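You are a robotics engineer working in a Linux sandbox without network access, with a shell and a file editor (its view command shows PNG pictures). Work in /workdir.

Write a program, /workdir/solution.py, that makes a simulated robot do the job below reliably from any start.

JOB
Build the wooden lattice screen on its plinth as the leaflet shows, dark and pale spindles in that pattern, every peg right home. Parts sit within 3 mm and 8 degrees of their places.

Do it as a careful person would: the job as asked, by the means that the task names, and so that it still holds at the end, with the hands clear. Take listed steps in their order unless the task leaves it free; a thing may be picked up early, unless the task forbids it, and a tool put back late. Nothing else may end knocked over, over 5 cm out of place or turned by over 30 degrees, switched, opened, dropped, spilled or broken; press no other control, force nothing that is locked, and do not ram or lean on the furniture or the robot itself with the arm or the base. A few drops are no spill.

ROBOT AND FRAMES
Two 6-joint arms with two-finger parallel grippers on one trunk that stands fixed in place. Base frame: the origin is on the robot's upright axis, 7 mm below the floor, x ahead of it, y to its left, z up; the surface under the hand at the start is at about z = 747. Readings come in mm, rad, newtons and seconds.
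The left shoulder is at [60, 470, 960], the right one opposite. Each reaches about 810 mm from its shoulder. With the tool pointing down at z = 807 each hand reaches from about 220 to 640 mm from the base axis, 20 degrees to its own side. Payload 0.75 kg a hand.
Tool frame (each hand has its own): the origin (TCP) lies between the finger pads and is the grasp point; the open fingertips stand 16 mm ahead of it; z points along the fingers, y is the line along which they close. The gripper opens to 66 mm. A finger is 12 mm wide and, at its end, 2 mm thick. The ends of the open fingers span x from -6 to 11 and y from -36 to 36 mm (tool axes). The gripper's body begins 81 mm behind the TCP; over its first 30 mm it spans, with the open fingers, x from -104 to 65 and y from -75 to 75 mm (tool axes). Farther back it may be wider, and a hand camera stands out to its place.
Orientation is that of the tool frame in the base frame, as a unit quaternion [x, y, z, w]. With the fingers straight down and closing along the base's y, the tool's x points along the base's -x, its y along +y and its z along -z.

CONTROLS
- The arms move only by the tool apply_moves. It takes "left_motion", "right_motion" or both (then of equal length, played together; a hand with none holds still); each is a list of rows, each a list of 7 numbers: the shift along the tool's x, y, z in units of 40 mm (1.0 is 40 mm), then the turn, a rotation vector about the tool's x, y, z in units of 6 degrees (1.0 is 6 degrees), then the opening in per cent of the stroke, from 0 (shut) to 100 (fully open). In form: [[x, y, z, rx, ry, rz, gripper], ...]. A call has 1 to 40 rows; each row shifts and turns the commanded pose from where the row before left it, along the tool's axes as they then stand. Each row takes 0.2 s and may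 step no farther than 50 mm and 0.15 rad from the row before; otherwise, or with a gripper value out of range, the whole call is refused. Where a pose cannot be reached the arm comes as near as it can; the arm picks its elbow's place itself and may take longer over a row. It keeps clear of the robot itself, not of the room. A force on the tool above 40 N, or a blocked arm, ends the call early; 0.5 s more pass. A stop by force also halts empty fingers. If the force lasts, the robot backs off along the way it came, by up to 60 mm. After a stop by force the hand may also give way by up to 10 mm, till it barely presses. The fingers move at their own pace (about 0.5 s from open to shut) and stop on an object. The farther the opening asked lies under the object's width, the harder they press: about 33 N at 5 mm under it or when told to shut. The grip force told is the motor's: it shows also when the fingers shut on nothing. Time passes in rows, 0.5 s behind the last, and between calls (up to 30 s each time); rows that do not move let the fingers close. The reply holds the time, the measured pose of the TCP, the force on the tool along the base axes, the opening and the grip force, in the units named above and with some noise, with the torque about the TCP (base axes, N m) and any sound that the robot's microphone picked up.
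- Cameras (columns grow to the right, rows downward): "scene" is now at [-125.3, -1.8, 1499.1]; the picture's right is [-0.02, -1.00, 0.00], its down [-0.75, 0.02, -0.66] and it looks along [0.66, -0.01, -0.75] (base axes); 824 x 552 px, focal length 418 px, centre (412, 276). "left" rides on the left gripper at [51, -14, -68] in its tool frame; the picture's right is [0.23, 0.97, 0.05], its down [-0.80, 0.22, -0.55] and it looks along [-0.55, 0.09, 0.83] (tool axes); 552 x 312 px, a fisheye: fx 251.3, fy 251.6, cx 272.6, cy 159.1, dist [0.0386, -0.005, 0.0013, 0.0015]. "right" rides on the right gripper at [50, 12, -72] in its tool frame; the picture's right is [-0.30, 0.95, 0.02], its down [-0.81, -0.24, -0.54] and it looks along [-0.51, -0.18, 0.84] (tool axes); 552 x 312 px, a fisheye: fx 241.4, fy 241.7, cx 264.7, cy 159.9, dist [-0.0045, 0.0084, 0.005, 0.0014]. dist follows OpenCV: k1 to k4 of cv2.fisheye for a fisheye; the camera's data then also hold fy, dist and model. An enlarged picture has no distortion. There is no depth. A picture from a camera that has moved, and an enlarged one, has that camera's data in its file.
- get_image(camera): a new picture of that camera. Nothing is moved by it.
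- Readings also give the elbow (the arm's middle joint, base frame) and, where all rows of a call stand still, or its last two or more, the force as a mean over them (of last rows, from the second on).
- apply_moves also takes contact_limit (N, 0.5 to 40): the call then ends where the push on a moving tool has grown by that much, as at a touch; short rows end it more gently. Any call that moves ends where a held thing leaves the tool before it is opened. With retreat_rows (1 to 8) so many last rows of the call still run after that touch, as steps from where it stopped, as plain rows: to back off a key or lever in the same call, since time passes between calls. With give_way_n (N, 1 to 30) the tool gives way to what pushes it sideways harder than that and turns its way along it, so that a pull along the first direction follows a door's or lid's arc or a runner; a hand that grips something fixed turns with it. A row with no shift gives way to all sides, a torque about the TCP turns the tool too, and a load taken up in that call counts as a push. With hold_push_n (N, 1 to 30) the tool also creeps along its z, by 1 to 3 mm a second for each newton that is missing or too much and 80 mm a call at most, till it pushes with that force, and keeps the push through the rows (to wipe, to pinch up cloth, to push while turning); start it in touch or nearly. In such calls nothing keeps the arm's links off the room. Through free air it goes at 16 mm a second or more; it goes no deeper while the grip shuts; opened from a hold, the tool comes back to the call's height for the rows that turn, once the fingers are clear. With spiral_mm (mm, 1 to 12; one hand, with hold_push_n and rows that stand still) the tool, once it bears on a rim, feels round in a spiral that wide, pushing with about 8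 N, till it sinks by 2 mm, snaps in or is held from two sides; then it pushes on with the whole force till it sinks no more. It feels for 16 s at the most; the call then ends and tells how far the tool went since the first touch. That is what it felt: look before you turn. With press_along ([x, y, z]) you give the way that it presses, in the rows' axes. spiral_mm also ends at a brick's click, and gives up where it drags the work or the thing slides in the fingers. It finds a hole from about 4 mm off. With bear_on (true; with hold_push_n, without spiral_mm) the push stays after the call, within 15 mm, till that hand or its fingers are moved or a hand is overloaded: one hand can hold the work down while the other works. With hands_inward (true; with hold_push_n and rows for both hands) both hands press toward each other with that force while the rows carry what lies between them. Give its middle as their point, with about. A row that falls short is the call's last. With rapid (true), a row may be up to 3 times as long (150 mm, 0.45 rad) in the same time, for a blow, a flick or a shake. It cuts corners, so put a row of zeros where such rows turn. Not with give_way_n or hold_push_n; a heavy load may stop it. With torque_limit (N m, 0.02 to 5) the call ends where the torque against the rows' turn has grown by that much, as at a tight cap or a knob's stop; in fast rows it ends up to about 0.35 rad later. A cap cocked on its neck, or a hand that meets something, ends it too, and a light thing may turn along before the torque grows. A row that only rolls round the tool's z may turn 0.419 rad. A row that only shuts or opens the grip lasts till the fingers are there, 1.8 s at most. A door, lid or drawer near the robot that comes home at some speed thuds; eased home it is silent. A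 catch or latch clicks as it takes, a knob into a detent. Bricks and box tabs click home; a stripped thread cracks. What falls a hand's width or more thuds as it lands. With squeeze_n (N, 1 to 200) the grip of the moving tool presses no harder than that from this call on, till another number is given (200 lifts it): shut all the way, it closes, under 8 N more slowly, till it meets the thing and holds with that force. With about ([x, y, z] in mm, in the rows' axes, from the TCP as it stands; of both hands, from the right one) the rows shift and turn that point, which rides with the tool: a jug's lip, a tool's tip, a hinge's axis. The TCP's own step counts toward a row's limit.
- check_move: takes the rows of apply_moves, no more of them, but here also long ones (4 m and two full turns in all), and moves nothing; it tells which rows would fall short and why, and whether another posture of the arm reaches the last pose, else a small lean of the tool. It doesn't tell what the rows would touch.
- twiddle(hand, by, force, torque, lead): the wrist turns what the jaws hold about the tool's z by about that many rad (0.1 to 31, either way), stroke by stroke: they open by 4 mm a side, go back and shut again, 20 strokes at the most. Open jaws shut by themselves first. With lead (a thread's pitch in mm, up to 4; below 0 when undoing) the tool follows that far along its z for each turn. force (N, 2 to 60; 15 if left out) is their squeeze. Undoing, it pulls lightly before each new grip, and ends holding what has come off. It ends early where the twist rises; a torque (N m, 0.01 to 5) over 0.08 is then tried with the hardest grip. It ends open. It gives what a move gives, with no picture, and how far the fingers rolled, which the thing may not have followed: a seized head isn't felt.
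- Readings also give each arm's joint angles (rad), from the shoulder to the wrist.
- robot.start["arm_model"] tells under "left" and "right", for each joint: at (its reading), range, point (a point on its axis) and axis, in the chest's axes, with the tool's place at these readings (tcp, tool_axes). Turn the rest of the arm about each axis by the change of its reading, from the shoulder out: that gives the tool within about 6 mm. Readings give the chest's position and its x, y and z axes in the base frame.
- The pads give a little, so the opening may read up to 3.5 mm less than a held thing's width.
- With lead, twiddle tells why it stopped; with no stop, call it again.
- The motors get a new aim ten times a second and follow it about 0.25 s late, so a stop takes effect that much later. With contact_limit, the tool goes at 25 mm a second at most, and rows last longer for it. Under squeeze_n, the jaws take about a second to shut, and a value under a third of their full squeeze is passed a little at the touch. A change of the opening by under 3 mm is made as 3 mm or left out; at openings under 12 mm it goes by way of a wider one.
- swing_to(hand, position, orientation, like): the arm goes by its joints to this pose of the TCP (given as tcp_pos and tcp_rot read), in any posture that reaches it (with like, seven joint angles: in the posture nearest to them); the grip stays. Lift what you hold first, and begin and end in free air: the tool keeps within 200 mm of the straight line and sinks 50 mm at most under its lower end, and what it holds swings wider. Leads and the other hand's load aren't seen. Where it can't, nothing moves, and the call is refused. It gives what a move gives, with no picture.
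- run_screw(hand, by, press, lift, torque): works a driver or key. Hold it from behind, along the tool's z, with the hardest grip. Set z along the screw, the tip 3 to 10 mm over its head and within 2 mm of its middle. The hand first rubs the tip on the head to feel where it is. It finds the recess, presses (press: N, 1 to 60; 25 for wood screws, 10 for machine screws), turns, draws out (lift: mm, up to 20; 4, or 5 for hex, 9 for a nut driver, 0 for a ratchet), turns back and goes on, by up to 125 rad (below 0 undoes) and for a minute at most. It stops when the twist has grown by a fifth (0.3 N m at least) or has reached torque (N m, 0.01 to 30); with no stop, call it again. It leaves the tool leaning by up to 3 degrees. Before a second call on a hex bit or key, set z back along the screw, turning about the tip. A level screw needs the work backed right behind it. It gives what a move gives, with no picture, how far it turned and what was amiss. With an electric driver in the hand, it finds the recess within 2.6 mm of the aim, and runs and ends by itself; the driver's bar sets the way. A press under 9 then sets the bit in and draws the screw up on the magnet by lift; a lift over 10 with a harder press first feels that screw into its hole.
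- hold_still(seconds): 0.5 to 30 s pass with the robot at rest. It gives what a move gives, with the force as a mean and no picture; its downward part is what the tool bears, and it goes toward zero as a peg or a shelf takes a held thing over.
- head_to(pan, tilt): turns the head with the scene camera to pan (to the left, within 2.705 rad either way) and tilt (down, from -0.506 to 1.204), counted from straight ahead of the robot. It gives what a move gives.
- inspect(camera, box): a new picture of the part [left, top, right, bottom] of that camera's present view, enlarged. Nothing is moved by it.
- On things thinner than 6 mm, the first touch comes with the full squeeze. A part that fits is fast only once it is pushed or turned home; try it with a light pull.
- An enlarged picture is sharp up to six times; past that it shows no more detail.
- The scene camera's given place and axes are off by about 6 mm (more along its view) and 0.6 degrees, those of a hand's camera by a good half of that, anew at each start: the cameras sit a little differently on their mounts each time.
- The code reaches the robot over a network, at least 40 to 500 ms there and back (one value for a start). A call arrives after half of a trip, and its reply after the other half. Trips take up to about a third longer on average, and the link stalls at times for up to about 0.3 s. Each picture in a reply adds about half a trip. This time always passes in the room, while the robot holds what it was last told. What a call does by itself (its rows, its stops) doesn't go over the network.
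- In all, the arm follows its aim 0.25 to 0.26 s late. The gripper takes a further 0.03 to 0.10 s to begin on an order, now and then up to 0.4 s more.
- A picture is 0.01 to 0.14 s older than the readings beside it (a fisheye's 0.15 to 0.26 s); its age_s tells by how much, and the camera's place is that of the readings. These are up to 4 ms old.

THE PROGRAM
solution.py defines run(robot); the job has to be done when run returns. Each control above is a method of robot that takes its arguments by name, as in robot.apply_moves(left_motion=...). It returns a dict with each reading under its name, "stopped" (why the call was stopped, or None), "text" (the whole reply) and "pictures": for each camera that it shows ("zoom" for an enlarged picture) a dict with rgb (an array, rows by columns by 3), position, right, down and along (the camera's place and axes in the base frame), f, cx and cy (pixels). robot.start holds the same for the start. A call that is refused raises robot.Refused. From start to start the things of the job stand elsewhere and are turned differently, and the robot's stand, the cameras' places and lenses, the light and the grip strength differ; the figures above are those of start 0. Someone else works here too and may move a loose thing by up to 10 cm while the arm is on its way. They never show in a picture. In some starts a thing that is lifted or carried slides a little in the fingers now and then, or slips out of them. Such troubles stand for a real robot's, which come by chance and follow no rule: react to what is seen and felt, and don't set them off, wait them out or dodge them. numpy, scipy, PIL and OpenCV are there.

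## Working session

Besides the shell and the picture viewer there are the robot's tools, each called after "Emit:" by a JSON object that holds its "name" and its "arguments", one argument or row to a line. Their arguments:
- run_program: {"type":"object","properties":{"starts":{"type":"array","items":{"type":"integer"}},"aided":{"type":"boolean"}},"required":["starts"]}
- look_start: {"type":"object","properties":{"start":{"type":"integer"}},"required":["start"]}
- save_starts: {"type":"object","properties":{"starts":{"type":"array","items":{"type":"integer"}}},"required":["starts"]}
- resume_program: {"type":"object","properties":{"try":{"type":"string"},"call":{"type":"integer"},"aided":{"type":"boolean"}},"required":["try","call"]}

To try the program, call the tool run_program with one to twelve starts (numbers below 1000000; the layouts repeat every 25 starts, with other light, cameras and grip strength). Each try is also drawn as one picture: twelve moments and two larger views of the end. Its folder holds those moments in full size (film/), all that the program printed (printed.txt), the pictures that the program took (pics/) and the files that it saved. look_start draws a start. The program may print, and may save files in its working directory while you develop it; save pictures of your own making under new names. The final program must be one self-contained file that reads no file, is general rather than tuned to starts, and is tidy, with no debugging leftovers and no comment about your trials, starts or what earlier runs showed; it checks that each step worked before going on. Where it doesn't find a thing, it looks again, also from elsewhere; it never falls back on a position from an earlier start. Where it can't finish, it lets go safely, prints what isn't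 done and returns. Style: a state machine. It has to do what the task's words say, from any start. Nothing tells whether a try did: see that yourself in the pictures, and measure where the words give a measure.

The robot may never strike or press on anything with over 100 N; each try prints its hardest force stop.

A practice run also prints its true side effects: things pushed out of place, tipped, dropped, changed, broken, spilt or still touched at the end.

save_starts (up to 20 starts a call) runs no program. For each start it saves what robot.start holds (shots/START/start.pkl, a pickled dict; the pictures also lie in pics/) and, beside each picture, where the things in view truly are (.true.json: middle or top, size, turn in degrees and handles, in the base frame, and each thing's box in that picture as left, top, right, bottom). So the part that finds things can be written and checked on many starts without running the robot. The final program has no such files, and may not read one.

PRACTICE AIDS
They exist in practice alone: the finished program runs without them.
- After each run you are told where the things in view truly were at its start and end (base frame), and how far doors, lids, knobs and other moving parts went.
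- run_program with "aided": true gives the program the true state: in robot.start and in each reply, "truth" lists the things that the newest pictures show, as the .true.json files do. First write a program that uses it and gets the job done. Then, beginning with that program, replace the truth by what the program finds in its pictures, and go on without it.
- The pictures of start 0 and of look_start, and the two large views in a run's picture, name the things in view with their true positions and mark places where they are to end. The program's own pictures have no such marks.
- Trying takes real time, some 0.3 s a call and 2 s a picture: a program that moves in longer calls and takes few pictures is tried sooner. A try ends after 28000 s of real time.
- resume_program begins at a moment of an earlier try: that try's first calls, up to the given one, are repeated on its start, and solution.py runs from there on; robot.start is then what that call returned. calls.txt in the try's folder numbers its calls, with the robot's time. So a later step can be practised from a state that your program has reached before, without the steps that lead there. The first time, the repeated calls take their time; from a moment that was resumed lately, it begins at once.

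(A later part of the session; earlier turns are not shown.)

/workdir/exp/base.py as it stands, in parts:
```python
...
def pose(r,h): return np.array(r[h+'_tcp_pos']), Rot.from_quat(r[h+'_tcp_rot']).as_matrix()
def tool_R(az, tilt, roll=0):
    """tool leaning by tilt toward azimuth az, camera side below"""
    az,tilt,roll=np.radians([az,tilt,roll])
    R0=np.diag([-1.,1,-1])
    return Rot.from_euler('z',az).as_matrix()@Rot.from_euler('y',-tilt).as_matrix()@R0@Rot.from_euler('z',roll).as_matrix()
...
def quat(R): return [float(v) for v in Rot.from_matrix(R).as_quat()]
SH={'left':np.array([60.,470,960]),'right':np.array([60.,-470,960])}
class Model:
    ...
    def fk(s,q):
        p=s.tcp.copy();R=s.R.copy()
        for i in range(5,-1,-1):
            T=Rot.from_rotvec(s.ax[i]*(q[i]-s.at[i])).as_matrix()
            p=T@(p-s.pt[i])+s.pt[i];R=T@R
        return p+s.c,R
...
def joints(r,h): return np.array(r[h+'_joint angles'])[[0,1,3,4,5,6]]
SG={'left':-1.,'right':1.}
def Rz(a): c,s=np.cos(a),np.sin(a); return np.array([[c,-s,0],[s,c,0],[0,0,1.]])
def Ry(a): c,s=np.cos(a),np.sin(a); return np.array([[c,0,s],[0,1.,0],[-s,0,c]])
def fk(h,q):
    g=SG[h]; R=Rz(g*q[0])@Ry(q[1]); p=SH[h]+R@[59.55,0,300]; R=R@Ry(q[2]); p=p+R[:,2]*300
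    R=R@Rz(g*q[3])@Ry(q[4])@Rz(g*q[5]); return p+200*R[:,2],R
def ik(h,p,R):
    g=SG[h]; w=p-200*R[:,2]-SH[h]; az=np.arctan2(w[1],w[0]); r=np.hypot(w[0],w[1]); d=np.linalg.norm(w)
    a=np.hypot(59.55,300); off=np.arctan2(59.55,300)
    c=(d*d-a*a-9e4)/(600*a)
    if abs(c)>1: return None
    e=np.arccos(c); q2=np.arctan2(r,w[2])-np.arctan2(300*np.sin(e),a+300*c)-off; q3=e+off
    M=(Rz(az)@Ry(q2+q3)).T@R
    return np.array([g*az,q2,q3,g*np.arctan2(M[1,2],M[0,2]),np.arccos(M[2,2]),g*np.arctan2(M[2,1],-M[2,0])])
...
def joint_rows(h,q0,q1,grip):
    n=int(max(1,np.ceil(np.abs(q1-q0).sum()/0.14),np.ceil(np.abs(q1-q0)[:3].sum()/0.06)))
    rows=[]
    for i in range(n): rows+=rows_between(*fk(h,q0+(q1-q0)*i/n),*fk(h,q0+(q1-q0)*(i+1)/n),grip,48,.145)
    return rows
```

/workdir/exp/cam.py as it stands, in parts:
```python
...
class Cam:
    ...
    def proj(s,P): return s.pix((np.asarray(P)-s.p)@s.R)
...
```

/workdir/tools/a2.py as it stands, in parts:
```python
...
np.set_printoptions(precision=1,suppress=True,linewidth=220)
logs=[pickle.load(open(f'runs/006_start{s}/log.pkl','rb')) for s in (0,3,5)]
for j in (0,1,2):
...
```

View /workdir/tmp/a.png

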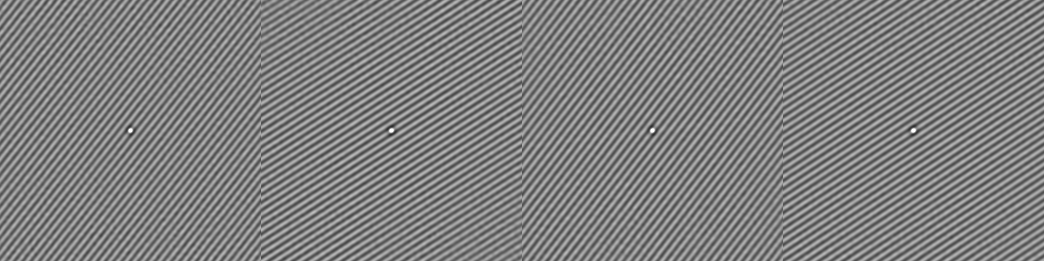

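```bash
cd /workdir; cat > exp/mat.py <<'EOF'
from scipy.optimize import least_squares
def blur(a,s): return cv2.GaussianBlur(a,(0,0),s)
def weave(gray,m):
    G=lambda a,s:blur(a*m,s)/(blur(m,s)+1e-4)
    d=(G(gray,.7)-G(gray,3))*m
    return d/np.sqrt(G(d*d,4)+2e-5)
class Mat:
    X0,X1,Y0,Y1=100,900,-750,650
    def __init__(s,cams,z):
        s.z=z; s.cams=cams; num=0;den=0
        for c in cams:
            im,ok=s.warp(c,s.X0,s.X1,s.Y0,s.Y1); L=np.log(im.astype(np.float32)+4); b=blur(L,1.5)
            m=((b[...,1]-b[...,0]>-0.15)&(b[...,1]>np.log(25))&(b[...,1]-b[...,2]>0.1)&ok).astype(np.uint8)
            m=cv2.erode(cv2.morphologyEx(m,cv2.MORPH_CLOSE,np.ones((5,5))),np.ones((7,7))).astype(np.float32)
            num=num+weave(L.mean(2),m);den=den+m
        s.ref=num/np.maximum(den,1); s.mask=(den>0).astype(np.float32)
    def warp(s,c,x0,x1,y0,y1):
        X,Y=np.meshgrid(np.arange(x0-4,x1+4,4)+1.5,np.arange(y0-4,y1+4,4)+1.5,indexing='ij')
        u=c.proj(np.stack([X,Y,np.full_like(X,s.z)],-1)).astype(np.float32)
        u=cv2.resize(u,None,fx=4,fy=4)[4:4+x1-x0,4:4+y1-y0]
        h,w=c.rgb.shape[:2]
        return cv2.remap(c.rgb,u-np.float32(OFF),None,cv2.INTER_CUBIC),(u[...,0]>2)&(u[...,1]>2)&(u[...,0]<w-3)&(u[...,1]<h-3)
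    def match(s,c,rng,P=32,step=20):
        H=c.p[2]-s.z; far=min(330,3*H)
        x0,x1=int(max(s.X0+rng,c.p[0]-far)),int(min(s.X1-rng,c.p[0]+far));y0,y1=int(max(s.Y0+rng,c.p[1]-far)),int(min(s.Y1-rng,c.p[1]+far))
        im,ok=s.warp(c,x0,x1,y0,y1); L=np.log(im.astype(np.float32)+4); b=blur(L,1.5)
        m=(ok&(b[...,1]-b[...,0]>-.3)&(b[...,1]>np.log(22))).astype(np.uint8)
        m=cv2.erode(m,np.ones((5,5))).astype(np.float32)
        f=weave(L.mean(2),m); out=[]
        for i in range(0,x1-x0-P,step):
            for j in range(0,y1-y0-P,step):
                n=m[i:i+P,j:j+P].sum()
                if n<.4*P*P: continue
                a,b=i+x0-s.X0,j+y0-s.Y0
                S=cv2.matchTemplate(s.ref[a-rng:a+P+rng,b-rng:b+P+rng],f[i:i+P,j:j+P],cv2.TM_CCORR)/n
                _,mx,_,(v,u)=cv2.minMaxLoc(S)
                if mx<.35 or min(u,v)==0 or max(u,v)==2*rng: continue
                du=.5*(S[u-1,v]-S[u+1,v])/(S[u-1,v]-2*mx+S[u+1,v]);dv=.5*(S[u,v-1]-S[u,v+1])/(S[u,v-1]-2*mx+S[u,v+1])
                mm=cv2.moments(m[i:i+P,j:j+P]*s.mask[a+u-rng:a+u-rng+P,b+v-rng:b+v-rng+P]); cx,cy=x0+i+mm['m01']/mm['m00'],y0+j+mm['m10']/mm['m00']
                out.append([cx,cy,cx+u+du-rng,cy+v+dv-rng,mx])
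        out=np.array(out).reshape(-1,5); Z=np.full((len(out),1),s.z)
        d=(np.hstack([out[:,:2],Z])-c.p)@c.R
        return d/np.linalg.norm(d,axis=1)[:,None],np.hstack([out[:,2:4],Z]),out[:,4]
    def locate(s,c,ranges=(45,6,3)):
        for rng in ranges:
            d,P,sc=s.match(c,rng,step=20 if rng<20 else 28)
            if len(d)<6: return None
            p0,R0=c.p.copy(),c.R.copy()
            def res(x):
                e=(P-p0-x[:3])@(Rot.from_rotvec(x[3:]).as_matrix()@R0)
                return np.concatenate([((e/np.linalg.norm(e,axis=1)[:,None]-d)*250).ravel(),x[:3]/200,x[3:]/2])
            x=np.zeros(6)
            for f in ((8,3,1) if rng>20 else (1,.3)): sol=least_squares(res,x,loss='cauchy',f_scale=f,x_scale=[1,1,1,.005,.005,.005]); x=sol.x
            c.p=p0+x[:3]; c.R=Rot.from_rotvec(x[3:]).as_matrix()@R0
        e=np.linalg.norm(res(x)[:-6].reshape(-1,3),axis=1); ok=e<1
        if ok.sum()<6: return None
        return d[ok],P[ok],e[ok],len(e)
OFF=0.0
EOF
cat > tools/a5.py <<'EOF'
for f in ('base','cam','mat'): exec(open(f'exp/{f}.py').read())
np.set_printoptions(precision=2,suppress=True,linewidth=220)
for s in (0,3,5,12):
    log=pickle.load(open(f'runs/005_start{s}/log.pkl','rb'))
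    pl=[t for t in log[0][2]['truth'] if 'plinth' in t['name']][0]; z=pl['foot_top_z'][0]
    mat=Mat([Cam(r['pictures']['zoom']) for t,c,r in log if t=='mosaic'],z)
    out=[];t0=time.time()
    for t,_,r in log:
        if t!='cal': continue
        h=list(r['pictures'])[0]; c=Cam(r['pictures'][h]); p0,R0=c.p.copy(),c.R.copy(); p,R=pose(r,h)
        o=mat.locate(c)
        if o is None: print(h,'fail',end=' '); continue
        dR=c.R@R0.T
        if s==0 and h=='left': print(h,len(o[0]),o[3],'%.2f'%np.sqrt((o[2]**2).mean()),'tcp',c.p+dR@(p-p0)-p,'rot(tool)',R.T@Rot.from_matrix(dR).as_rotvec()*57.3,joints(r,h))
        out.append((h,p,R,p0,R0,c.p,c.R,o[0],o[1]))
    print(s,len(out),time.time()-t0)
    sc=mat.cams[0]
    pickle.dump((out,sc.p,z),open(f'tmp/loc{s}.pkl','wb'))
EOF
python3 tools/a5.py
```

```text
Traceback (most recent call last):
  File "/workdir/tools/a5.py", line 10, in <module>
    h=list(r['pictures'])[0]; c=Cam(r['pictures'][h]); p0,R0=c.p.copy(),c.R.copy(); p,R=pose(r,h)
                                                                                        ~~~~^^^^^
  File "<string>", line 3, in pose
KeyError: 'left_tcp_pos'
```

```bash
cd /workdir; sed -i "s/        if t!='cal': continue/        if t=='pose': last=r\n        if t!='cal': continue/; s/p,R=pose(r,h)/p,R=pose(last,h)/; s/joints(r,h))/joints(last,h))/" tools/a5.py; python3 tools/a5.py
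```

```text
left fail right fail left 61 61 0.12 tcp [-12.7   -4.97  -7.6 ] rot(tool) [-0.05  3.48  0.18] [ 0.2  -0.05  1.77  0.29  1.03 -0.7 ]
left 161 161 0.24 tcp [-15.76   0.03  -0.58] rot(tool) [-2.66  0.04 -1.07] [ 0.99  0.72  0.8  -0.27  1.41  0.6 ]
right fail left fail left 123 124 0.22 tcp [-15.69   2.2    0.54] rot(tool) [-2.36  1.67 -0.21] [ 0.96  0.72  1.12 -0.02  1.19 -0.02]
left fail left 98 98 0.17 tcp [-15.99  -8.19   0.88] rot(tool) [-1.42 -0.05  0.91] [ 0.79  0.47  1.74 -0.72  0.59  0.62]
right fail left fail left 96 96 0.21 tcp [-17.47  -1.39  -7.28] rot(tool) [-1.62  3.02 -0.22] [ 0.68  0.41  1.33  0.35  1.01 -0.15]
left 58 58 0.14 tcp [-10.52  -5.17  -5.11] rot(tool) [-1.3   3.14  0.41] [ 0.12 -0.12  1.89  0.13  1.08 -0.45]
left 117 119 0.28 tcp [-19.4   -4.86  -2.93] rot(tool) [-2.01  0.49  0.44] [ 0.79  0.57  1.26 -0.14  0.83  0.81]
right fail left fail left 125 125 0.18 tcp [-15.01  -6.09   0.47] rot(tool) [-1.86 -0.34  0.24] [ 0.85  0.4   1.49 -0.51  0.94  0.76]
left fail 0 18 4.546311616897583
left fail 3 27 6.064873218536377
right fail right fail right fail left fail right fail right fail right fail 5 21 5.931028842926025
12 28 6.460893154144287
```

```bash
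cd /workdir; cat > tools/a6.py <<'EOF'
for f in ('base','cam','mat'): exec(open(f'exp/{f}.py').read())
import sys
np.set_printoptions(precision=2,suppress=True,linewidth=220)
rv=lambda v:Rot.from_rotvec(v).as_matrix()
def frames(h,q):
    g=SG[h]; R0=Rz(g*q[0]); R1=R0@Ry(q[1]); e=SH[h]+R1@[59.55,0,300]; R2=R1@Ry(q[2]); w=e+R2[:,2]*300
    R3=R2@Rz(g*q[3]);R4=R3@Ry(q[4]);R=R4@Rz(g*q[5])
    return np.array([SH[h],SH[h],e,w,w,w]),np.array([[0,0,g],R0[:,1],R0[:,1],g*R2[:,2],R3[:,1],g*R[:,2]]),R
def grav(h,q):
    P,A,R=frames(h,q)
    ms=[(1,.8,P[1]+(P[2]-P[1])*.68),(2,.73,P[2]+(P[3]-P[2])*.6),(5,.7,P[3]+R@[-10,0,90])]
    return np.array([sum(A[j]@np.cross(c-P[j],[0,0,-9.81e-3*m]) for k,m,c in ms if j<=k) for j in range(6)])
for s in (0,3,5,12):
    out,sp,z=pickle.load(open(f'tmp/loc{s}.pkl','rb'))
    Q=[ik(o[0],o[1],o[2]) for o in out]; G=[grav(o[0],q) for o,q in zip(out,Q)]
    prior=np.array([8,8,8,.012,.012,.012,3]+2*([.05]*6+[3,3,3,.006,.006,.006]+[.005,.005,.03,.03]+[1e-3]*3+[1e-5]*3+[1e-5]*6))
    if len(sys.argv)>1:
        for o in (7,35): prior[o+16:o+19]=10; prior[o+19:o+22]=.02
    if len(sys.argv)>2:
        for o in (7,35): prior[o+22:o+28]=.02
    def world(x,P):
        d=(P-sp)@rv(x[3:6]).T; p=sp+x[:3]; return p+d*((z+x[6]-p[2])/d[:,2])[:,None]
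    def model(x,k):
        h,p,R,p0,R0=out[k][:5]; a=x[7:35] if h=='left' else x[35:]
        tp,tR=fk(h,Q[k]+a[:6]+np.r_[0,a[12:16],0]*G[k]+a[22:28]*(Q[k]-[.6,.3,1.4,0,1,0]))
        tp=SH[h]+a[16:19]+rv(a[19:22])@(tp-SH[h]); tR=rv(a[19:22])@tR
        return tp+tR@(R.T@(p0-p)+a[6:9]),tR@rv(a[9:12])@R.T@R0
    def pnp(x,k):
        cp,cR=out[k][5:7]; P=world(x,out[k][8]); d=out[k][7]
        for it in range(4):
            e=(P-cp); n=np.linalg.norm(e,axis=1)[:,None]; e=e/n; dw=d@cR.T
            J=np.zeros((len(P),3,6)); J[:,:,:3]=(np.eye(3)-e[:,:,None]*e[:,None])/n[:,:,None]
            for i in range(3): J[:,:,3+i]=np.cross(np.eye(3)[i],dw)
            J=J.reshape(-1,6); dx=np.linalg.solve(J.T@J,J.T@(e-dw).ravel()); cp=cp+dx[:3]; cR=rv(dx[3:])@cR
        return cp,cR,np.sqrt(((e-dw)**2).sum())*250
    def diffs(x):
        D=[]
        for k in range(len(out)):
            mp,mR=model(x,k); cp,cR,e=pnp(x,k); t=out[k][4].T@(out[k][1]-out[k][3])
            D.append(np.r_[cp+cR@t-mp-mR@t,out[k][2].T@Rot.from_matrix(cR@mR.T).as_rotvec()*57.3,e])
        return np.array(D)
    sol=least_squares(lambda x:np.r_[(diffs(x*prior)/[.7,.7,.7,.2,.2,.2,.5]).ravel(),x],np.zeros(len(prior)),max_nfev=8,loss='soft_l1',f_scale=2.5)
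    x=sol.x*prior; D=diffs(x)
    print(s,'scene',x[:3],x[3:6]*57.3,x[6],'rms',np.sqrt((D**2).mean(0)),'med',np.median(np.abs(D),0))
    for a in (x[7:35],x[35:]): print('   dq',a[:6]*57.3,'cam',a[6:9],a[9:12]*57.3,'flex',a[12:16]*57.3,'base',a[16:19],a[19:22]*57.3,a[22:]*100)
EOF
python3 tools/a6.py; python3 tools/a6.py 1 2
```

```text
0 scene [-0.96 -4.56  9.45] [-0.26 -0.7   1.  ] -1.891863634798649 rms [0.75 0.86 0.72 0.17 0.19 0.08 1.58] med [0.39 0.58 0.46 0.09 0.15 0.05 1.43]
   dq [ 0.59  1.05 -0.69 -3.12  1.4   2.95] cam [-0.19 -1.27 -1.22] [-0.12  0.18 -0.03] flex [-0.08 -0.02  0.75  0.15] base [ 0. -0.  0.] [ 0.  0. -0.] [-0. -0.  0. -0.  0.  0.]
   dq [ 1.37  0.32 -0.5  -3.27 -1.45  0.8 ] cam [ 2.15 -2.47 -1.54] [ 0.22 -0.25  0.05] flex [ 0.03 -0.05 -0.32  0.33] base [-0.  0. -0.] [-0. -0.  0.] [-0.  0.  0.  0. -0. -0.]
3 scene [ 2.72 -2.82  1.93] [-0.61 -0.1   0.08] 0.060710973526228715 rms [2.07 2.07 1.12 0.45 0.48 0.24 1.68] med [1.31 1.6  0.74 0.41 0.43 0.2  1.61]
   dq [-0.46 -0.57  0.25  2.54  0.23 -1.81] cam [ 0.53  0.1  -0.09] [ 0.04 -0.01  0.02] flex [ 0.02  0.01 -0.    0.  ] base [-0.  0.  0.] [-0.  0.  0.] [-0.  0. -0.  0.  0. -0.]
   dq [-0.42  0.14  0.43 -1.4  -0.76  2.83] cam [ 0.09 -0.1   0.29] [ 0.04 -0.04  0.04] flex [-0.    0.01 -0.06 -0.11] base [-0.  0. -0.] [-0. -0. -0.] [ 0. -0.  0.  0.  0.  0.]
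5 scene [ 5.23  1.34 -3.7 ] [-0.35  0.    0.05] 0.13123775814843402 rms [2.29 1.77 1.44 0.2  0.17 0.09 1.95] med [1.21 0.86 1.11 0.13 0.08 0.06 1.83]
   dq [-1.03 -0.33 -0.09  1.51  0.23  2.57] cam [ 1.45  1.06 -0.65] [-0.01  0.02 -0.05] flex [ 0.03 -0.    0.23 -0.01] base [-0.  0.  0.] [-0.  0.  0.] [ 0.  0. -0. -0.  0. -0.]
   dq [-0.67 -1.56  1.05  1.75 -0.28 -0.82] cam [ 0.88 -0.64 -0.47] [-0.05 -0.01 -0.  ] flex [0.01 0.03 0.06 0.05] base [-0. -0.  0.] [ 0.  0. -0.] [ 0.  0. -0. -0. -0. -0.]
12 scene [0.23 9.53 4.59] [ 0.15  0.72 -0.01] -0.802987419339398 rms [1.85 1.18 1.61 0.42 0.23 0.12 1.82] med [0.44 0.65 0.31 0.14 0.13 0.05 1.72]
   dq [-0.55 -0.51  0.85  1.79 -0.23 -3.07] cam [ 2.25 -0.33 -0.29] [ 0.03 -0.19  0.04] flex [ 0.01  0.03 -0.26  0.07] base [-0.  0. -0.] [ 0. -0.  0.] [-0.  0. -0.  0. -0.  0.]
   dq [-0.78  0.08  0.    2.27  0.67 -2.31] cam [-2.61 -1.16 -0.59] [-0.07  0.01 -0.03] flex [ 0.   -0.01 -0.23 -0.  ] base [ 0. -0.  0.] [ 0.  0. -0.] [ 0. -0. -0.  0. -0. -0.]
0 scene [3.27 0.83 4.09] [-0.22 -0.51  0.23] -0.44073275862469213 rms [3.52 1.69 0.94 0.3  0.35 0.18 1.61] med [3.21 1.76 0.58 0.13 0.27 0.11 1.38]
   dq [ 0.58  0.38  0.04 -2.39  1.02  1.91] cam [-0.03 -0.1  -0.09] [-0.05  0.02 -0.03] flex [-0.04  0.01  0.03  0.11] base [ 0.39 -3.32  0.98] [ 0.22 -0.08 -0.09] [-0.03 -0.41 -0.1  -0.01  0.14  0.14]
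   dq [ 0.96 -0.17 -0.22 -2.69 -1.17  1.01] cam [ 0.32 -0.11 -0.1 ] [ 0.06 -0.04  0.02] flex [ 0.    0.   -0.11  0.05] base [-5.51  2.03 -2.47] [-0.23 -0.43  0.15] [ 0.08  0.07 -0.09  0.2  -0.18 -0.1 ]
3 scene [1.14 1.13 1.1 ] [-0.71 -0.21 -0.12] 0.26469440737391176 rms [0.75 0.51 0.65 0.09 0.12 0.07 1.72] med [0.63 0.19 0.28 0.07 0.07 0.04 1.61]
   dq [-0.86 -0.01  0.19  3.27  0.02 -2.96] cam [ 3.37 -0.99 -1.37] [0.03 0.02 0.04] flex [-0.03  0.02 -0.04 -0.84] base [-1.37 -1.11 -0.79] [-0.05 -0.15  0.14] [-0.14  0.05 -0.38  0.09 -0.41 -0.12]
   dq [ 0.25 -0.75 -0.7  -1.39  0.2   3.88] cam [-0.98 -4.51  1.17] [ 0.25 -0.36  0.09] flex [ 0.14  0.14  0.29 -1.1 ] base [-0.47 -0.64 -3.91] [-0.47 -0.38  0.04] [ 0.29 -1.05  0.27  0.71 -0.15 -0.11]
5 scene [ 2.76  1.13 -1.45] [-0.34  0.12  0.02] -0.03816601045467655 rms [2.26 1.64 1.42 0.19 0.17 0.09 1.85] med [0.83 1.11 1.12 0.09 0.09 0.04 1.81]
   dq [-0.67 -0.12 -0.03  1.56  0.08  2.72] cam [ 1.22  0.69 -0.48] [-0.02  0.01 -0.05] flex [ 0.02 -0.    0.19  0.01] base [-2.01  2.72  1.82] [-0.06 -0.    0.11] [ 0.4   0.12  0.03 -0.21  0.1   0.03]
   dq [-0.31 -0.98  0.6   1.62 -0.06 -0.47] cam [ 0.66 -0.18 -0.34] [-0.04  0.   -0.  ] flex [-0.01  0.02  0.07  0.07] base [-2.31 -4.49  0.88] [ 0.18  0.03 -0.05] [ 0.01  0.28 -0.03 -0.08 -0.16 -0.02]
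12 scene [-0.79  6.93  6.99] [0.05 0.68 0.  ] -0.777936427477597 rms [1.87 0.95 1.63 0.39 0.2  0.09 1.8 ] med [0.4  0.44 0.25 0.06 0.09 0.05 1.73]
   dq [-0.69 -0.06  0.8   1.79  0.55 -3.11] cam [ 3.13 -0.84 -1.35] [ 0.17 -0.39  0.04] flex [-0.04 -0.08 -0.29 -0.77] base [ 0.27 -4.72 -2.79] [ 0.01 -0.24  0.11] [ 0.28 -0.23 -0.72  0.34 -0.98  0.06]
   dq [-0.57  0.49  0.22  2.26  0.37 -2.24] cam [-3.03 -1.26 -2.66] [-0.17  0.07 -0.03] flex [-0.04 -0.09 -0.25  0.67] base [ 0.97 -5.92  0.73] [-0.17  0.02 -0.09] [ 0.14  0.03 -0.24  0.07  0.29 -0.03]
```

```bash
cd /workdir; cat >> exp/base.py <<'EOF'
def gauss_newton(f,x,it=5,k=2.5,nprior=0,eps=1e-3):
    x=x.copy()
    for i in range(it):
        r=f(x); J=np.array([(f(x+eps*e)-r)/eps for e in np.eye(len(x))]).T
        dx=np.zeros(len(x))
        for j in range(10):
            w=1/(1+((r+J@dx)/k)**2) if i or j else np.ones(len(r))
            if nprior: w[-nprior:]=1
            dx=-np.linalg.solve(J.T@(w[:,None]*J),J.T@(w*r))
        x+=dx
    return x
EOF
python3 - <<'EOF'
s=open('/workdir/tools/a6.py').read()
a=s.index('    sol=least'); b=s.index('    x=sol.x')
s=s[:a]+"    x=gauss_newton(lambda x:np.r_[(diffs(x*prior)/[.5,.5,.5,.12,.12,.12,.5]).ravel(),x],np.zeros(len(prior)),3,nprior=len(prior))\n"+s[b:].replace('sol.x','x')
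s+="    if s==12 and len(sys.argv)==3:\n        for k in range(len(out)): print(out[k][0][0],len(out[k][7]),D[k],Q[k],G[k][3:5])\n"
open('/workdir/tools/a6.py','w').write(s)
EOF
python3 tools/a6.py; python3 tools/a6.py 1 | grep scene; python3 tools/a6.py 1 2
```

```text
0 scene [-3.22 -7.51 11.16] [-0.2  -0.72  1.34] 0.011687376425020712 rms [0.59 0.71 0.53 0.11 0.1  0.07 1.63] med [0.23 0.37 0.39 0.06 0.04 0.05 1.51]
   dq [ 0.46  0.34 -0.49 -3.08  1.1   3.1 ] cam [ 1.56 -2.83 -3.38] [-0.29  0.53 -0.02] flex [-0.02  0.02  0.1   0.75] base [ 0. -0. -0.] [ 0.  0. -0.] [-0. -0.  0.  0.  0.  0.]
   dq [ 1.5   0.62  0.25 -3.29 -1.23  0.63] cam [ 2.65 -2.28 -3.61] [ 0.21 -0.55  0.04] flex [ 0.01 -0.32 -0.06 -0.11] base [-0.  0. -0.] [-0. -0.  0.] [-0.  0.  0. -0.  0. -0.]
3 scene [6.59 1.18 4.23] [-0.65  0.14 -0.16] 1.911730700849351 rms [0.45 0.47 0.92 0.11 0.09 0.05 1.56] med [0.35 0.25 0.54 0.07 0.04 0.02 1.52]
   dq [-1.09  0.01 -0.09  3.53  0.17 -3.2 ] cam [ 3.05 -1.15 -1.94] [0.   0.08 0.06] flex [-0.03  0.04 -0.72 -0.75] base [-0.  0.  0.] [-0. -0.  0.] [-0. -0. -0. -0.  0. -0.]
   dq [ 0.36 -0.05  0.08 -1.6   0.07  3.95] cam [-0.89 -3.33  0.81] [ 0.4  -0.47  0.09] flex [ 0.06 -0.02 -0.38 -0.97] base [-0. -0. -0.] [-0. -0.  0.] [-0.  0.  0.  0. -0. -0.]
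5 scene [ 4.68  1.19 -5.98] [-0.35  0.14  0.2 ] 0.20790683668828658 rms [0.49 0.64 0.72 0.12 0.11 0.08 1.82] med [0.23 0.24 0.23 0.06 0.06 0.04 1.8 ]
   dq [-0.57  0.    0.12  1.73 -0.14  3.  ] cam [ 5.87  3.93 -2.43] [-0.28 -0.   -0.11] flex [-0.02  0.02  0.03  0.15] base [-0.  0. -0.] [-0. -0.  0.] [-0.  0. -0. -0.  0.  0.]
   dq [-0.55 -0.28  1.15  1.82 -0.55 -0.86] cam [ 5.63 -0.49 -8.64] [-0.28 -0.22  0.01] flex [ 0.01 -0.2   0.05  0.19] base [-0. -0.  0.] [-0. -0. -0.] [ 0.  0. -0. -0. -0.  0.]
12 scene [0.26 9.15 7.15] [0.19 0.75 0.07] -0.26498092645248494 rms [2.06 1.13 1.66 0.4  0.2  0.1  1.83] med [0.55 0.46 0.18 0.11 0.09 0.04 1.7 ]
   dq [-0.69 -0.29  0.83  1.69  0.22 -3.07] cam [ 2.92 -0.72 -0.69] [ 0.1  -0.51  0.05] flex [-0.   -0.07 -0.05  0.3 ] base [ 0.  0. -0.] [ 0. -0.  0.] [ 0.  0. -0.  0. -0.  0.]
   dq [-0.82  0.49  0.02  2.22  0.61 -2.4 ] cam [-2.92 -0.93 -2.69] [-0.19  0.09 -0.03] flex [-0.03 -0.06 -0.29 -0.37] base [-0. -0.  0.] [ 0. -0. -0.] [ 0. -0. -0. -0.  0. -0.]
0 scene [-3.28 -1.16  5.63] [-0.34 -0.95  0.54] -0.5726020530557049 rms [0.42 0.42 0.36 0.07 0.09 0.06 1.77] med [0.29 0.3  0.29 0.05 0.02 0.04 1.59]
3 scene [3.23 1.26 1.85] [-0.7   0.09 -0.09] 0.04023493985195 rms [0.43 0.51 0.72 0.09 0.07 0.06 1.54] med [0.19 0.29 0.32 0.05 0.03 0.02 1.52]
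5 scene [ 3.07  3.14 -3.81] [-0.55  0.28  0.16] 0.40947310769224177 rms [0.45 0.7  0.86 0.08 0.12 0.07 1.81] med [0.23 0.19 0.25 0.03 0.08 0.04 1.69]
12 scene [-0.25  5.35  8.3 ] [ 0.2   0.78 -0.13] -0.9582117154580823 rms [2.09 1.13 1.64 0.42 0.2  0.09 1.82] med [0.3  0.38 0.13 0.06 0.08 0.03 1.7 ]
0 scene [-5.76 -1.09  8.03] [-0.36 -1.11  0.56] -0.9683583461458367 rms [0.49 0.36 0.43 0.08 0.08 0.05 2.  ] med [0.36 0.3  0.25 0.04 0.03 0.04 1.72]
   dq [ 1.04 -1.68  0.25 -3.31  1.72  3.21] cam [ 2.97 -1.48 -2.9 ] [-0.36  0.12 -0.04] flex [ 0.04 -0.1   0.19 -0.27] base [10.94 -1.62 -3.95] [ 0.5   0.84 -0.17] [ 0.35  0.35  0.39  0.01  0.32 -0.3 ]
   dq [ 0.72 -0.21 -0.62 -3.08 -1.68  0.9 ] cam [ 3.08 -3.34 -1.94] [ 0.19 -0.55  0.06] flex [ 0.03  0.1  -0.52  0.5 ] base [-1.94  3.32  2.17] [-0.73 -0.32  0.11] [ 0.35  0.13  0.59 -0.35  0.61  0.02]
3 scene [3.25 1.58 2.06] [-0.72  0.09 -0.12] 0.07105614511183542 rms [0.36 0.43 0.7  0.09 0.07 0.05 1.54] med [0.23 0.22 0.33 0.04 0.04 0.03 1.54]
   dq [-0.97  0.09 -0.12  3.44  0.15 -3.16] cam [ 3.15 -1.05 -0.96] [-0.01  0.09  0.05] flex [-0.03  0.08 -0.42 -0.74] base [-3.44 -0.93 -2.07] [-0.25 -0.15  0.15] [-0.15 -0.08 -0.41 -0.15 -0.25 -0.08]
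   dq [ 0.45  0.06 -0.27 -1.5   0.1   4.09] cam [-1.01 -3.76  1.11] [ 0.22 -0.36  0.09] flex [ 0.05  0.03  0.27 -0.6 ] base [-1.63 -1.54 -1.94] [-0.35 -0.29  0.07] [ 0.1  -0.2   0.3   0.54  0.19 -0.04]
5 scene [ 3.58  3.64 -3.36] [-0.58  0.36  0.16] 0.3102292637713725 rms [0.51 0.69 0.93 0.09 0.13 0.06 1.87] med [0.24 0.21 0.34 0.05 0.08 0.04 1.75]
   dq [-0.39 -0.42  0.23  1.73  0.07  3.13] cam [ 5.45  3.51 -4.45] [-0.43  0.22 -0.1 ] flex [ 0.07 -0.01 -0.18 -0.03] base [-2.2  -0.41 -6.37] [-0.57 -0.35  0.06] [-0.02 -0.42 -0.03  0.09  0.16  0.13]
   dq [-0.27  0.8   0.32  2.04 -1.07 -0.75] cam [ 5.54 -0.01 -5.37] [-0.37 -0.18  0.01] flex [-0.06 -0.09  0.23  1.86] base [-3.39 -5.27  8.17] [-0.29 -0.14 -0.05] [-0.12  0.32  0.2  -0.11  1.13 -0.06]
12 scene [0.54 5.68 6.81] [ 0.18  0.84 -0.16] -0.6715222958214369 rms [2.08 1.11 1.74 0.42 0.2  0.09 1.81] med [0.41 0.39 0.25 0.05 0.07 0.02 1.7 ]
   dq [-0.37  0.49  0.59  1.84  0.61 -3.05] cam [ 2.71 -0.79 -1.62] [ 0.11 -0.34  0.04] flex [-0.1  -0.09 -0.72 -0.63] base [ 1.17 -3.53 -3.26] [-0.05 -0.19  0.06] [-0.02  0.16 -0.74 -0.28 -0.81  0.02]
   dq [-0.78  0.93  0.4   2.37  0.33 -2.36] cam [-3.23 -0.69 -2.79] [-0.17  0.01 -0.03] flex [-0.08 -0.11  0.16  0.98] base [-2.01 -5.34  0.08] [-0.04 -0.18 -0.13] [ 0.17  0.29 -0.28 -0.04  0.97  0.01]
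l 178 [ 0.    0.14 -0.04 -0.02  0.09  0.    1.98] [1.09 0.74 0.88 0.22 1.09 0.15] [-0.1   0.31]
r 25 [ 3.59  0.91  3.48 -0.27  0.6   0.23  0.88] [-0.23 -0.18  1.85  0.03  1.41 -1.06] [-0.08  0.07]
l 70 [ 0.49 -0.01  0.05 -0.09  0.03 -0.02  1.74] [ 0.78  0.22  1.44 -0.01  1.4  -0.11] [0.   0.12]
r 160 [-0.26  0.03 -0.6  -0.06 -0.05  0.02  2.08] [ 0.71 -0.1   2.26 -0.33  0.74  1.49] [0.16 0.13]
l 140 [-0.17 -0.01 -0.   -0.03 -0.03 -0.02  1.73] [ 1.11  0.7   0.95  0.    1.07 -0.15] [-0.01  0.32]
r 29 [-0.96  3.59 -8.2   0.98 -0.66  0.27  2.16] [-0.36  0.01  1.69  0.09  1.29 -0.77] [-0.1   0.14]
l 38 [-0.73  0.17 -0.75  0.13 -0.11  0.02  1.02] [0.52 0.2  1.51 0.08 0.96 0.41] [-0.01  0.34]
r 151 [-0.65 -0.41  0.17  0.17 -0.11  0.06  2.53] [ 0.56  0.03  1.9  -0.19  0.77  0.03] [0.07 0.31]
l 192 [ 0.38 -0.39  0.07 -0.01  0.08 -0.03  2.19] [1.12 0.71 1.04 0.   0.9  0.57] [0.03 0.35]
r 45 [ 0.17  0.03  0.83  0.04  0.12 -0.1   0.72] [-0.22  0.    1.69  0.04  1.29 -0.51] [-0.06  0.15]
l 45 [1.03 0.   0.35 0.1  0.07 0.02 1.85] [ 0.61  0.55  0.93  0.    1.79 -0.22] [-0.02 -0.01]
r 136 [-0.52  0.51 -0.3   0.02 -0.14  0.02  2.83] [ 0.56  0.3   1.56 -0.05  1.22  0.74] [0.07 0.09]
l 157 [ 0.19 -0.5  -0.09  0.04  0.03  0.01  2.48] [ 1.05  0.66  1.28 -0.24  0.83  0.84] [0.14 0.25]
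r 59 [ 0.08  0.59  0.23  0.05  0.02 -0.14  1.09] [-0.18 -0.51  2.23  0.22  1.08  0.04] [-0.11  0.27]
l 12 [10.02  3.58 -0.38  1.91 -0.3   0.02  1.22] [ 0.52  0.49  0.86 -0.04  1.88 -0.69] [-0.02 -0.  ]
r 145 [0.26 0.22 0.27 0.02 0.04 0.06 2.39] [ 0.72  0.39  1.56 -0.04  1.21  0.66] [0.06 0.04]
l 106 [0.35 0.51 0.41 0.1  0.06 0.07 1.66] [ 0.93  0.52  1.19  0.4   1.29 -0.57] [-0.26  0.12]
r 55 [ 0.52 -0.95 -0.12 -0.02  0.01 -0.08  0.74] [-0.05 -0.02  1.68 -0.06  1.61  0.13] [ 0.04 -0.01]
l 41 [-0.78  0.13  0.25 -0.1  -0.14 -0.03  0.93] [ 0.65  0.32  1.14 -0.01  1.66  0.52] [0.04 0.07]
r 114 [-0.52 -0.13 -0.13  0.01 -0.05 -0.01  2.34] [ 0.51  0.72  1.16 -0.01  1.42  0.24] [ 0.02 -0.03]
l 43 [-0.31  0.4  -0.25 -0.04 -0.04 -0.02  1.01] [ 1.    0.51  1.5   0.63  1.01 -1.56] [-0.33  0.02]
r 65 [ 0.67 -1.71 -0.63 -0.19 -0.07 -0.07  2.09] [-0.08  0.1   1.65  0.    1.33 -0.47] [-0.03  0.1 ]
l 33 [-1.17 -0.51 -0.33 -0.29 -0.02  0.    1.33] [ 0.67  0.03  1.55  0.11  1.43 -0.61] [-0.11  0.14]
r 121 [ 0.18  0.23  0.13 -0.02  0.13  0.02  3.56] [ 0.65  0.67  1.21 -0.04  1.29  0.54] [0.05 0.04]
l 112 [-0.13  0.35 -0.07 -0.04 -0.11  0.02  1.4 ] [ 1.18  0.38  1.6   0.08  0.65 -0.34] [-0.04  0.36]
r 57 [ 0.06 -0.7  -0.24 -0.02  0.06 -0.01  0.69] [ 0.21  0.13  1.64 -0.46  1.21  1.64] [0.31 0.08]
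l 22 [ 0.44 -1.1   1.59  0.1   0.27 -0.07  0.88] [ 0.65 -0.24  1.85  0.21  1.08 -0.76] [-0.16  0.31]
r 40 [ 0.36 -0.19  0.2   0.02  0.04 -0.17  0.78] [ 0.67  0.51  1.64  0.1   0.95 -0.93] [-0.08  0.07]
```

```bash
cd /workdir
cat > tools/a7.py <<'EOF'
exec(open('exp/base.py').read())
np.set_printoptions(precision=2,suppress=True,linewidth=220)
src=open('tools/a6.py').read(); exec(src[src.index('def frames'):src.index('for s in')])
A=[]
for s in (0,3,5):
  log=pickle.load(open(f'runs/006_start{s}/log.pkl','rb'))
  for h in ('left','right'):
    D=[];qp=None
    for t,c,r in log:
        p,R=pose(r,h);q=ik(h,p,R);P,ax,_=frames(h,q)
        F=np.array(r[h+'_ft_force']);M=np.array(r[h+'_moment'])
        tau=np.array([ax[j]@(np.cross(p-P[j],F)/1e3+M) for j in range(6)])
        if qp is not None: D.append([q-c[h],tau,grav(h,q),q-qp])
        qp=q
    D=np.array(D);A.append(D);o=[]
    for j in range(6):
        X=np.c_[D[:,0,j],D[:,2,j],np.ones(len(D))];k=np.linalg.lstsq(X,D[:,1,j],rcond=None)[0]; o.append('K%.0f g%.2f c%.2f sd%.2f'%(*k,(X@k-D[:,1,j]).std()))
    print(s,h[0],' | '.join(o))
D=np.concatenate(A)
for j in range(6):
    for sg in (1,-1):
        m=D[:,3,j]*sg>.003; X=np.c_[D[m,2,j],np.ones(m.sum())];k=np.linalg.lstsq(X,1e3*D[m,0,j],rcond=None)[0];k2=np.linalg.lstsq(X,D[m,1,j],rcond=None)[0]
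        print(j,sg,'lag',k,'sd %.2f'%(X@k-1e3*D[m,0,j]).std(),'tau',k2,'sd %.2f'%(X@k2-D[m,1,j]).std(),'corr %.2f'%np.corrcoef(X@k-1e3*D[m,0,j],X@k2-D[m,1,j])[0,1],'G',D[m,2,j].min().round(2),D[m,2,j].max().round(2))
EOF
python3 tools/a7.py
```

```text
0 l K20 g0.00 c0.02 sd0.24 | K84 g-0.11 c0.04 sd0.94 | K241 g-6.88 c21.03 sd1.30 | K25 g0.74 c0.00 sd0.14 | K57 g0.79 c-0.23 sd1.21 | K5 g-2.78 c-0.01 sd0.04
0 r K26 g0.00 c-0.04 sd0.22 | K97 g-0.08 c-0.23 sd0.90 | K212 g-6.38 c19.50 sd1.34 | K26 g1.90 c0.01 sd0.13 | K41 g1.66 c-0.28 sd1.14 | K3 g-2.97 c-0.01 sd0.04
3 l K23 g0.00 c-0.03 sd0.23 | K94 g-0.10 c-0.05 sd0.99 | K179 g-4.78 c14.38 sd1.61 | K23 g2.47 c0.01 sd0.15 | K70 g0.88 c-0.23 sd1.18 | K4 g-4.33 c-0.01 sd0.04
3 r K18 g0.00 c-0.02 sd0.23 | K95 g-0.10 c-0.06 sd0.98 | K188 g-6.50 c20.08 sd1.57 | K21 g0.63 c0.02 sd0.13 | K21 g1.33 c-0.32 sd1.23 | K4 g-4.54 c-0.01 sd0.04
5 l K26 g0.00 c-0.04 sd0.24 | K100 g-0.16 c0.12 sd1.16 | K219 g-7.20 c22.20 sd1.65 | K27 g1.43 c0.01 sd0.15 | K61 g0.60 c-0.23 sd1.32 | K3 g-6.07 c-0.01 sd0.04
5 r K26 g0.00 c-0.04 sd0.25 | K98 g-0.07 c-0.19 sd1.13 | K260 g-8.26 c25.23 sd1.35 | K29 g-0.11 c0.02 sd0.15 | K19 g2.46 c-0.42 sd1.31 | K2 g-7.01 c-0.01 sd0.04
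0 1 lag [0.   0.02] sd 2.18 tau [ 0.   -0.07] sd 0.23 corr 0.03 G 0.0 0.0
0 -1 lag [0.   2.87] sd 2.33 tau [0.   0.12] sd 0.26 corr 0.16 G 0.0 0.0
1 1 lag [ 0.67 -3.04] sd 2.54 tau [ 0.05 -0.82] sd 0.97 corr 0.13 G 2.36 7.52
1 -1 lag [3.6  4.33] sd 2.51 tau [0.27 0.4 ] sd 0.90 corr 0.26 G 2.29 7.48
2 1 lag [  51.69 -172.51] sd 3.73 tau [ 0.52 -3.46] sd 1.39 corr 0.34 G 3.34 3.66
2 -1 lag [ 19.91 -50.57] sd 4.56 tau [-0.4   3.09] sd 1.43 corr 0.40 G 3.35 3.67
3 1 lag [-0.22 -2.97] sd 2.48 tau [-1.88 -0.13] sd 0.12 corr 0.17 G -0.02 0.02
3 -1 lag [-16.83   1.77] sd 2.82 tau [-0.25  0.13] sd 0.13 corr 0.12 G -0.02 0.03
4 1 lag [-5.39 -3.5 ] sd 3.47 tau [ 0.65 -0.29] sd 1.11 corr 0.04 G 0.01 0.32
4 -1 lag [-18.54   5.54] sd 3.56 tau [-0.    0.01] sd 1.26 corr 0.25 G 0.01 0.32
5 1 lag [-172.97   -0.05] sd 3.60 tau [-3.56 -0.03] sd 0.03 corr 0.06 G -0.0 0.0
5 -1 lag [-87.17   3.06] sd 3.48 tau [-2.21  0.02] sd 0.04 corr 0.09 G -0.0 0.0
```

```bash
cd /workdir; sed -i 's/np.cross(p-P\[j\],F)\/1e3+M/np.cross(P[3]-P[j],F)\/1e3+(M if j>2 else 0)/' tools/a7.py; python3 tools/a7.py
```

```text
0 l K23 g0.00 c0.01 sd0.22 | K150 g-0.28 c0.26 sd0.49 | K136 g-3.72 c11.47 sd0.56 | K17 g1.66 c-0.01 sd0.08 | K45 g0.52 c-0.07 sd0.18 | K5 g-2.78 c-0.01 sd0.04
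0 r K24 g0.00 c-0.04 sd0.20 | K156 g-0.25 c0.07 sd0.55 | K127 g-3.60 c10.98 sd0.59 | K19 g2.06 c0.00 sd0.07 | K40 g0.40 c-0.01 sd0.18 | K3 g-2.97 c-0.01 sd0.04
3 l K24 g0.00 c-0.04 sd0.21 | K150 g-0.24 c0.21 sd0.54 | K115 g-2.76 c8.28 sd0.73 | K16 g1.96 c0.01 sd0.07 | K35 g0.39 c-0.07 sd0.22 | K4 g-4.33 c-0.01 sd0.04
3 r K17 g0.00 c-0.02 sd0.21 | K150 g-0.23 c0.17 sd0.50 | K105 g-3.38 c10.45 sd0.77 | K15 g2.53 c0.01 sd0.07 | K25 g0.66 c-0.06 sd0.20 | K4 g-4.54 c-0.01 sd0.04
5 l K27 g0.00 c-0.05 sd0.22 | K155 g-0.27 c0.25 sd0.52 | K138 g-4.22 c13.07 sd0.69 | K18 g1.97 c0.01 sd0.07 | K26 g0.49 c-0.04 sd0.19 | K3 g-6.07 c-0.01 sd0.04
5 r K26 g0.00 c-0.05 sd0.23 | K143 g-0.25 c0.27 sd0.47 | K141 g-4.26 c12.98 sd0.69 | K18 g2.15 c0.01 sd0.08 | K39 g0.60 c-0.02 sd0.18 | K2 g-7.01 c-0.01 sd0.04
0 1 lag [0.   0.02] sd 2.18 tau [ 0.   -0.08] sd 0.20 corr 0.04 G 0.0 0.0
0 -1 lag [0.   2.87] sd 2.33 tau [0.   0.11] sd 0.23 corr 0.15 G 0.0 0.0
1 1 lag [ 0.67 -3.04] sd 2.54 tau [-0.21 -0.06] sd 0.33 corr 0.19 G 2.36 7.52
1 -1 lag [3.6  4.33] sd 2.51 tau [0.38 0.5 ] sd 0.33 corr 0.04 G 2.29 7.48
2 1 lag [  51.69 -172.51] sd 3.73 tau [ 1.92 -7.55] sd 0.53 corr 0.34 G 3.34 3.66
2 -1 lag [ 19.91 -50.57] sd 4.56 tau [-1.33  5.89] sd 0.53 corr 0.45 G 3.35 3.67
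3 1 lag [-0.22 -2.97] sd 2.48 tau [ 0.06 -0.1 ] sd 0.04 corr 0.15 G -0.02 0.02
3 -1 lag [-16.83   1.77] sd 2.82 tau [0.52 0.09] sd 0.05 corr 0.16 G -0.02 0.03
4 1 lag [-5.39 -3.5 ] sd 3.47 tau [ 0.36 -0.3 ] sd 0.12 corr 0.16 G 0.01 0.32
4 -1 lag [-18.54   5.54] sd 3.56 tau [-0.3  0.3] sd 0.11 corr 0.15 G 0.01 0.32
5 1 lag [-172.97   -0.05] sd 3.60 tau [-3.56 -0.03] sd 0.03 corr 0.06 G -0.0 0.0
5 -1 lag [-87.17   3.06] sd 3.48 tau [-2.21  0.02] sd 0.04 corr 0.09 G -0.0 0.0
```

```bash
cd /workdir; cat exp/base.py > solution.py; cat >> solution.py <<'EOF'
def run(robot):
    np.set_printoptions(precision=1,suppress=True,linewidth=400)
    H=('left','right')
    cmd={}
    for h in H:
        P=(np.array([450,-SG[h]*170,1020.]),tool_R(SG[h]*38,25)); cmd[h]=ik(h,*P)
        robot.swing_to(hand=h,position=P[0].tolist(),orientation=quat(P[1]))
    def go(tg,grip=100):
        rows={h:joint_rows(h,cmd[h],tg[h],grip) for h in tg}
        for h in tg: cmd[h]=tg[h]
        return robot.apply_moves(**{h+'_motion':v for h,v in rows.items()})
    out=open('out.txt','w')
    for name,d,n in (('w',[.5,0,0,0,0,0],30),('w',[-3,0,0,0,0,0],16),('s',[0,3,0,0,0,0],14),('s',[0,.7,0,0,0,0],20),('r',[0,0,0,0,0,8],10)):
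        E=[]
        for k in range(n):
            r=go({h:cmd[h]+np.array(d)/1e3 for h in H})
            E.append([1e3*(ik(h,*pose(r,h))-cmd[h]) for h in H])
        E=np.array(E)
        for j in {'w':(0,),'s':(1,),'r':(0,5)}[name]:
            for i in (0,1): print(d,j,E[:,i,j],file=out)
EOF
```

```text
(no output)
```

Emit:
{"name": "run_program", "arguments": {
  "starts": [0],
  "aided": true
}}

```text
start 0: the program ran to its end; ended at 80 s after 92 calls; force stops 0; side effects: none; picture: runs/007_start0/film.png
truly, at the start (base frame, mm): screen plinth middle [482.0, -7.0, 768.0], turned -71.0 degrees; grooved stile middle [370.0, 269.0, 857.0], turned -106.0 degrees; grooved stile middle [433.0, -358.0, 857.0], turned 70.0 degrees; dark spindle middle [384.0, -278.0, 784.0], turned 18.0 degrees; pale spindle middle [264.0, 327.0, 784.0], turned -90.0 degrees; pale spindle middle [399.0, 386.0, 784.0], turned -135.0 degrees; dark spindle middle [575.0, -252.0, 767.0], turned 9.0 degrees; turned bar middle [319.0, -167.0, 766.0], turned 95.0 degrees; pale spindle middle [440.0, -401.0, 784.0], turned -112.0 degrees; dark spindle middle [277.0, 270.0, 784.0], turned 31.0 degrees; dark spindle middle [478.0, -262.0, 784.0], turned -96.0 degrees; pale spindle middle [483.0, 256.0, 784.0], turned 171.0 degrees; turned bar middle [369.0, -30.0, 766.0], turned -79.0 degrees; dark spindle middle [552.0, -251.0, 784.0], turned -52.0 degrees; pale spindle middle [406.0, 247.0, 784.0], turned -174.0 degrees; pale spindle middle [601.0, -390.0, 784.0], turned 99.0 degrees
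truly, at the end (base frame, mm): screen plinth middle [482.0, -7.0, 768.0], turned -71.0 degrees; grooved stile middle [370.0, 269.0, 857.0], turned -106.0 degrees; grooved stile middle [433.0, -358.0, 857.0], turned 70.0 degrees; dark spindle middle [384.0, -278.0, 784.0], turned 18.0 degrees; pale spindle middle [264.0, 327.0, 784.0], turned -90.0 degrees; pale spindle middle [399.0, 386.0, 784.0], turned -135.0 degrees; dark spindle middle [575.0, -252.0, 767.0], turned 9.0 degrees; turned bar middle [319.0, -167.0, 766.0], turned 95.0 degrees; pale spindle middle [440.0, -401.0, 784.0], turned -112.0 degrees; dark spindle middle [277.0, 270.0, 784.0], turned 31.0 degrees; dark spindle middle [478.0, -262.0, 784.0], turned -96.0 degrees; pale spindle middle [483.0, 256.0, 784.0], turned 171.0 degrees; turned bar middle [369.0, -30.0, 766.0], turned -79.0 degrees; dark spindle middle [552.0, -251.0, 784.0], turned -52.0 degrees; pale spindle middle [406.0, 247.0, 784.0], turned -174.0 degrees; pale spindle middle [601.0, -390.0, 784.0], turned 99.0 degrees
```

```bash
cd /workdir; cat runs/007_start0/out.txt
```

```text
[0.5, 0, 0, 0, 0, 0] 0 [-0.6 -1.1 -1.6 -2.1 -2.6 -3.1 -2.1 -1.2 -1.7 -2.2 -2.7 -3.2 -3.7 -1.6 -2.1 -2.5 -2.8 -3.3 -3.8 -4.3 -4.8 -5.3 -5.8 -3.6 -4.1 -4.6 -4.8 -4.9 -5.4 -4.6]
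[0.5, 0, 0, 0, 0, 0] 0 [ 0.8  0.3 -0.2 -0.7 -0.5 -1.  -1.5 -2.  -1.5 -1.7 -2.2 -2.7 -3.2 -1.9 -2.4 -2.9 -1.5 -2.  -2.5 -3.5 -3.8 -4.3 -4.8 -5.3 -5.8 -6.3 -6.5 -7.  -7.5 -8. ]
[-3, 0, 0, 0, 0, 0] 0 [-1.8 -1.3 -1.7 -0.9 -0.2  2.2 -0.7 -2.  -1.8 -1.  -3.  -0.9  0.9 -4.8 -3.2 -2.9]
[-3, 0, 0, 0, 0, 0] 0 [-5.  -2.  -2.3 -1.7 -3.1 -1.1 -1.2 -0.1 -0.6 -4.1 -3.  -0.6 -2.3 -2.5 -3.2 -3.6]
[0, 3, 0, 0, 0, 0] 1 [23.7 20.8 17.8 15.  12.4  9.4  5.   6.   3.4  3.1  3.   1.4  3.8  3.1]
[0, 3, 0, 0, 0, 0] 1 [26.  22.4 19.2 17.2 13.8 11.3  7.3  4.7  3.2  2.6  0.4  6.8  5.4  2.2]
[0, 0.7, 0, 0, 0, 0] 1 [ 2.4  0.6  1.   0.3  0.6 -0.1 -0.8  1.   0.3  4.3  3.6  2.9  2.2  1.5  0.8  0.1 -0.6 -0.7 -1.4  8.2]
[0, 0.7, 0, 0, 0, 0] 1 [1.7 1.  6.7 6.1 5.4 4.7 4.  3.3 2.6 2.5 1.8 3.3 2.8 2.1 1.6 0.9 0.2 2.6 3.  2.3]
[0, 0, 0, 0, 0, 8] 0 [-2.5 -3.2 -3.7 -3.8 -3.7 -3.6 -2.9 -2.9 -2.8 -2.6]
[0, 0, 0, 0, 0, 8] 0 [-3.2 -3.5 -3.7 -5.2 -4.  -5.2 -5.3 -4.8 -5.2 -5.3]
[0, 0, 0, 0, 0, 8] 5 [ -5.9 -10.9 -19.7  -7.9 -13.6  -5.   -5.9 -13.9 -10.2  -6.8]
[0, 0, 0, 0, 0, 8] 5 [ -5.3  -7.6 -12.7 -10.4  -8.8 -19.4 -11.9 -13.3 -12.8 -10.5]
```

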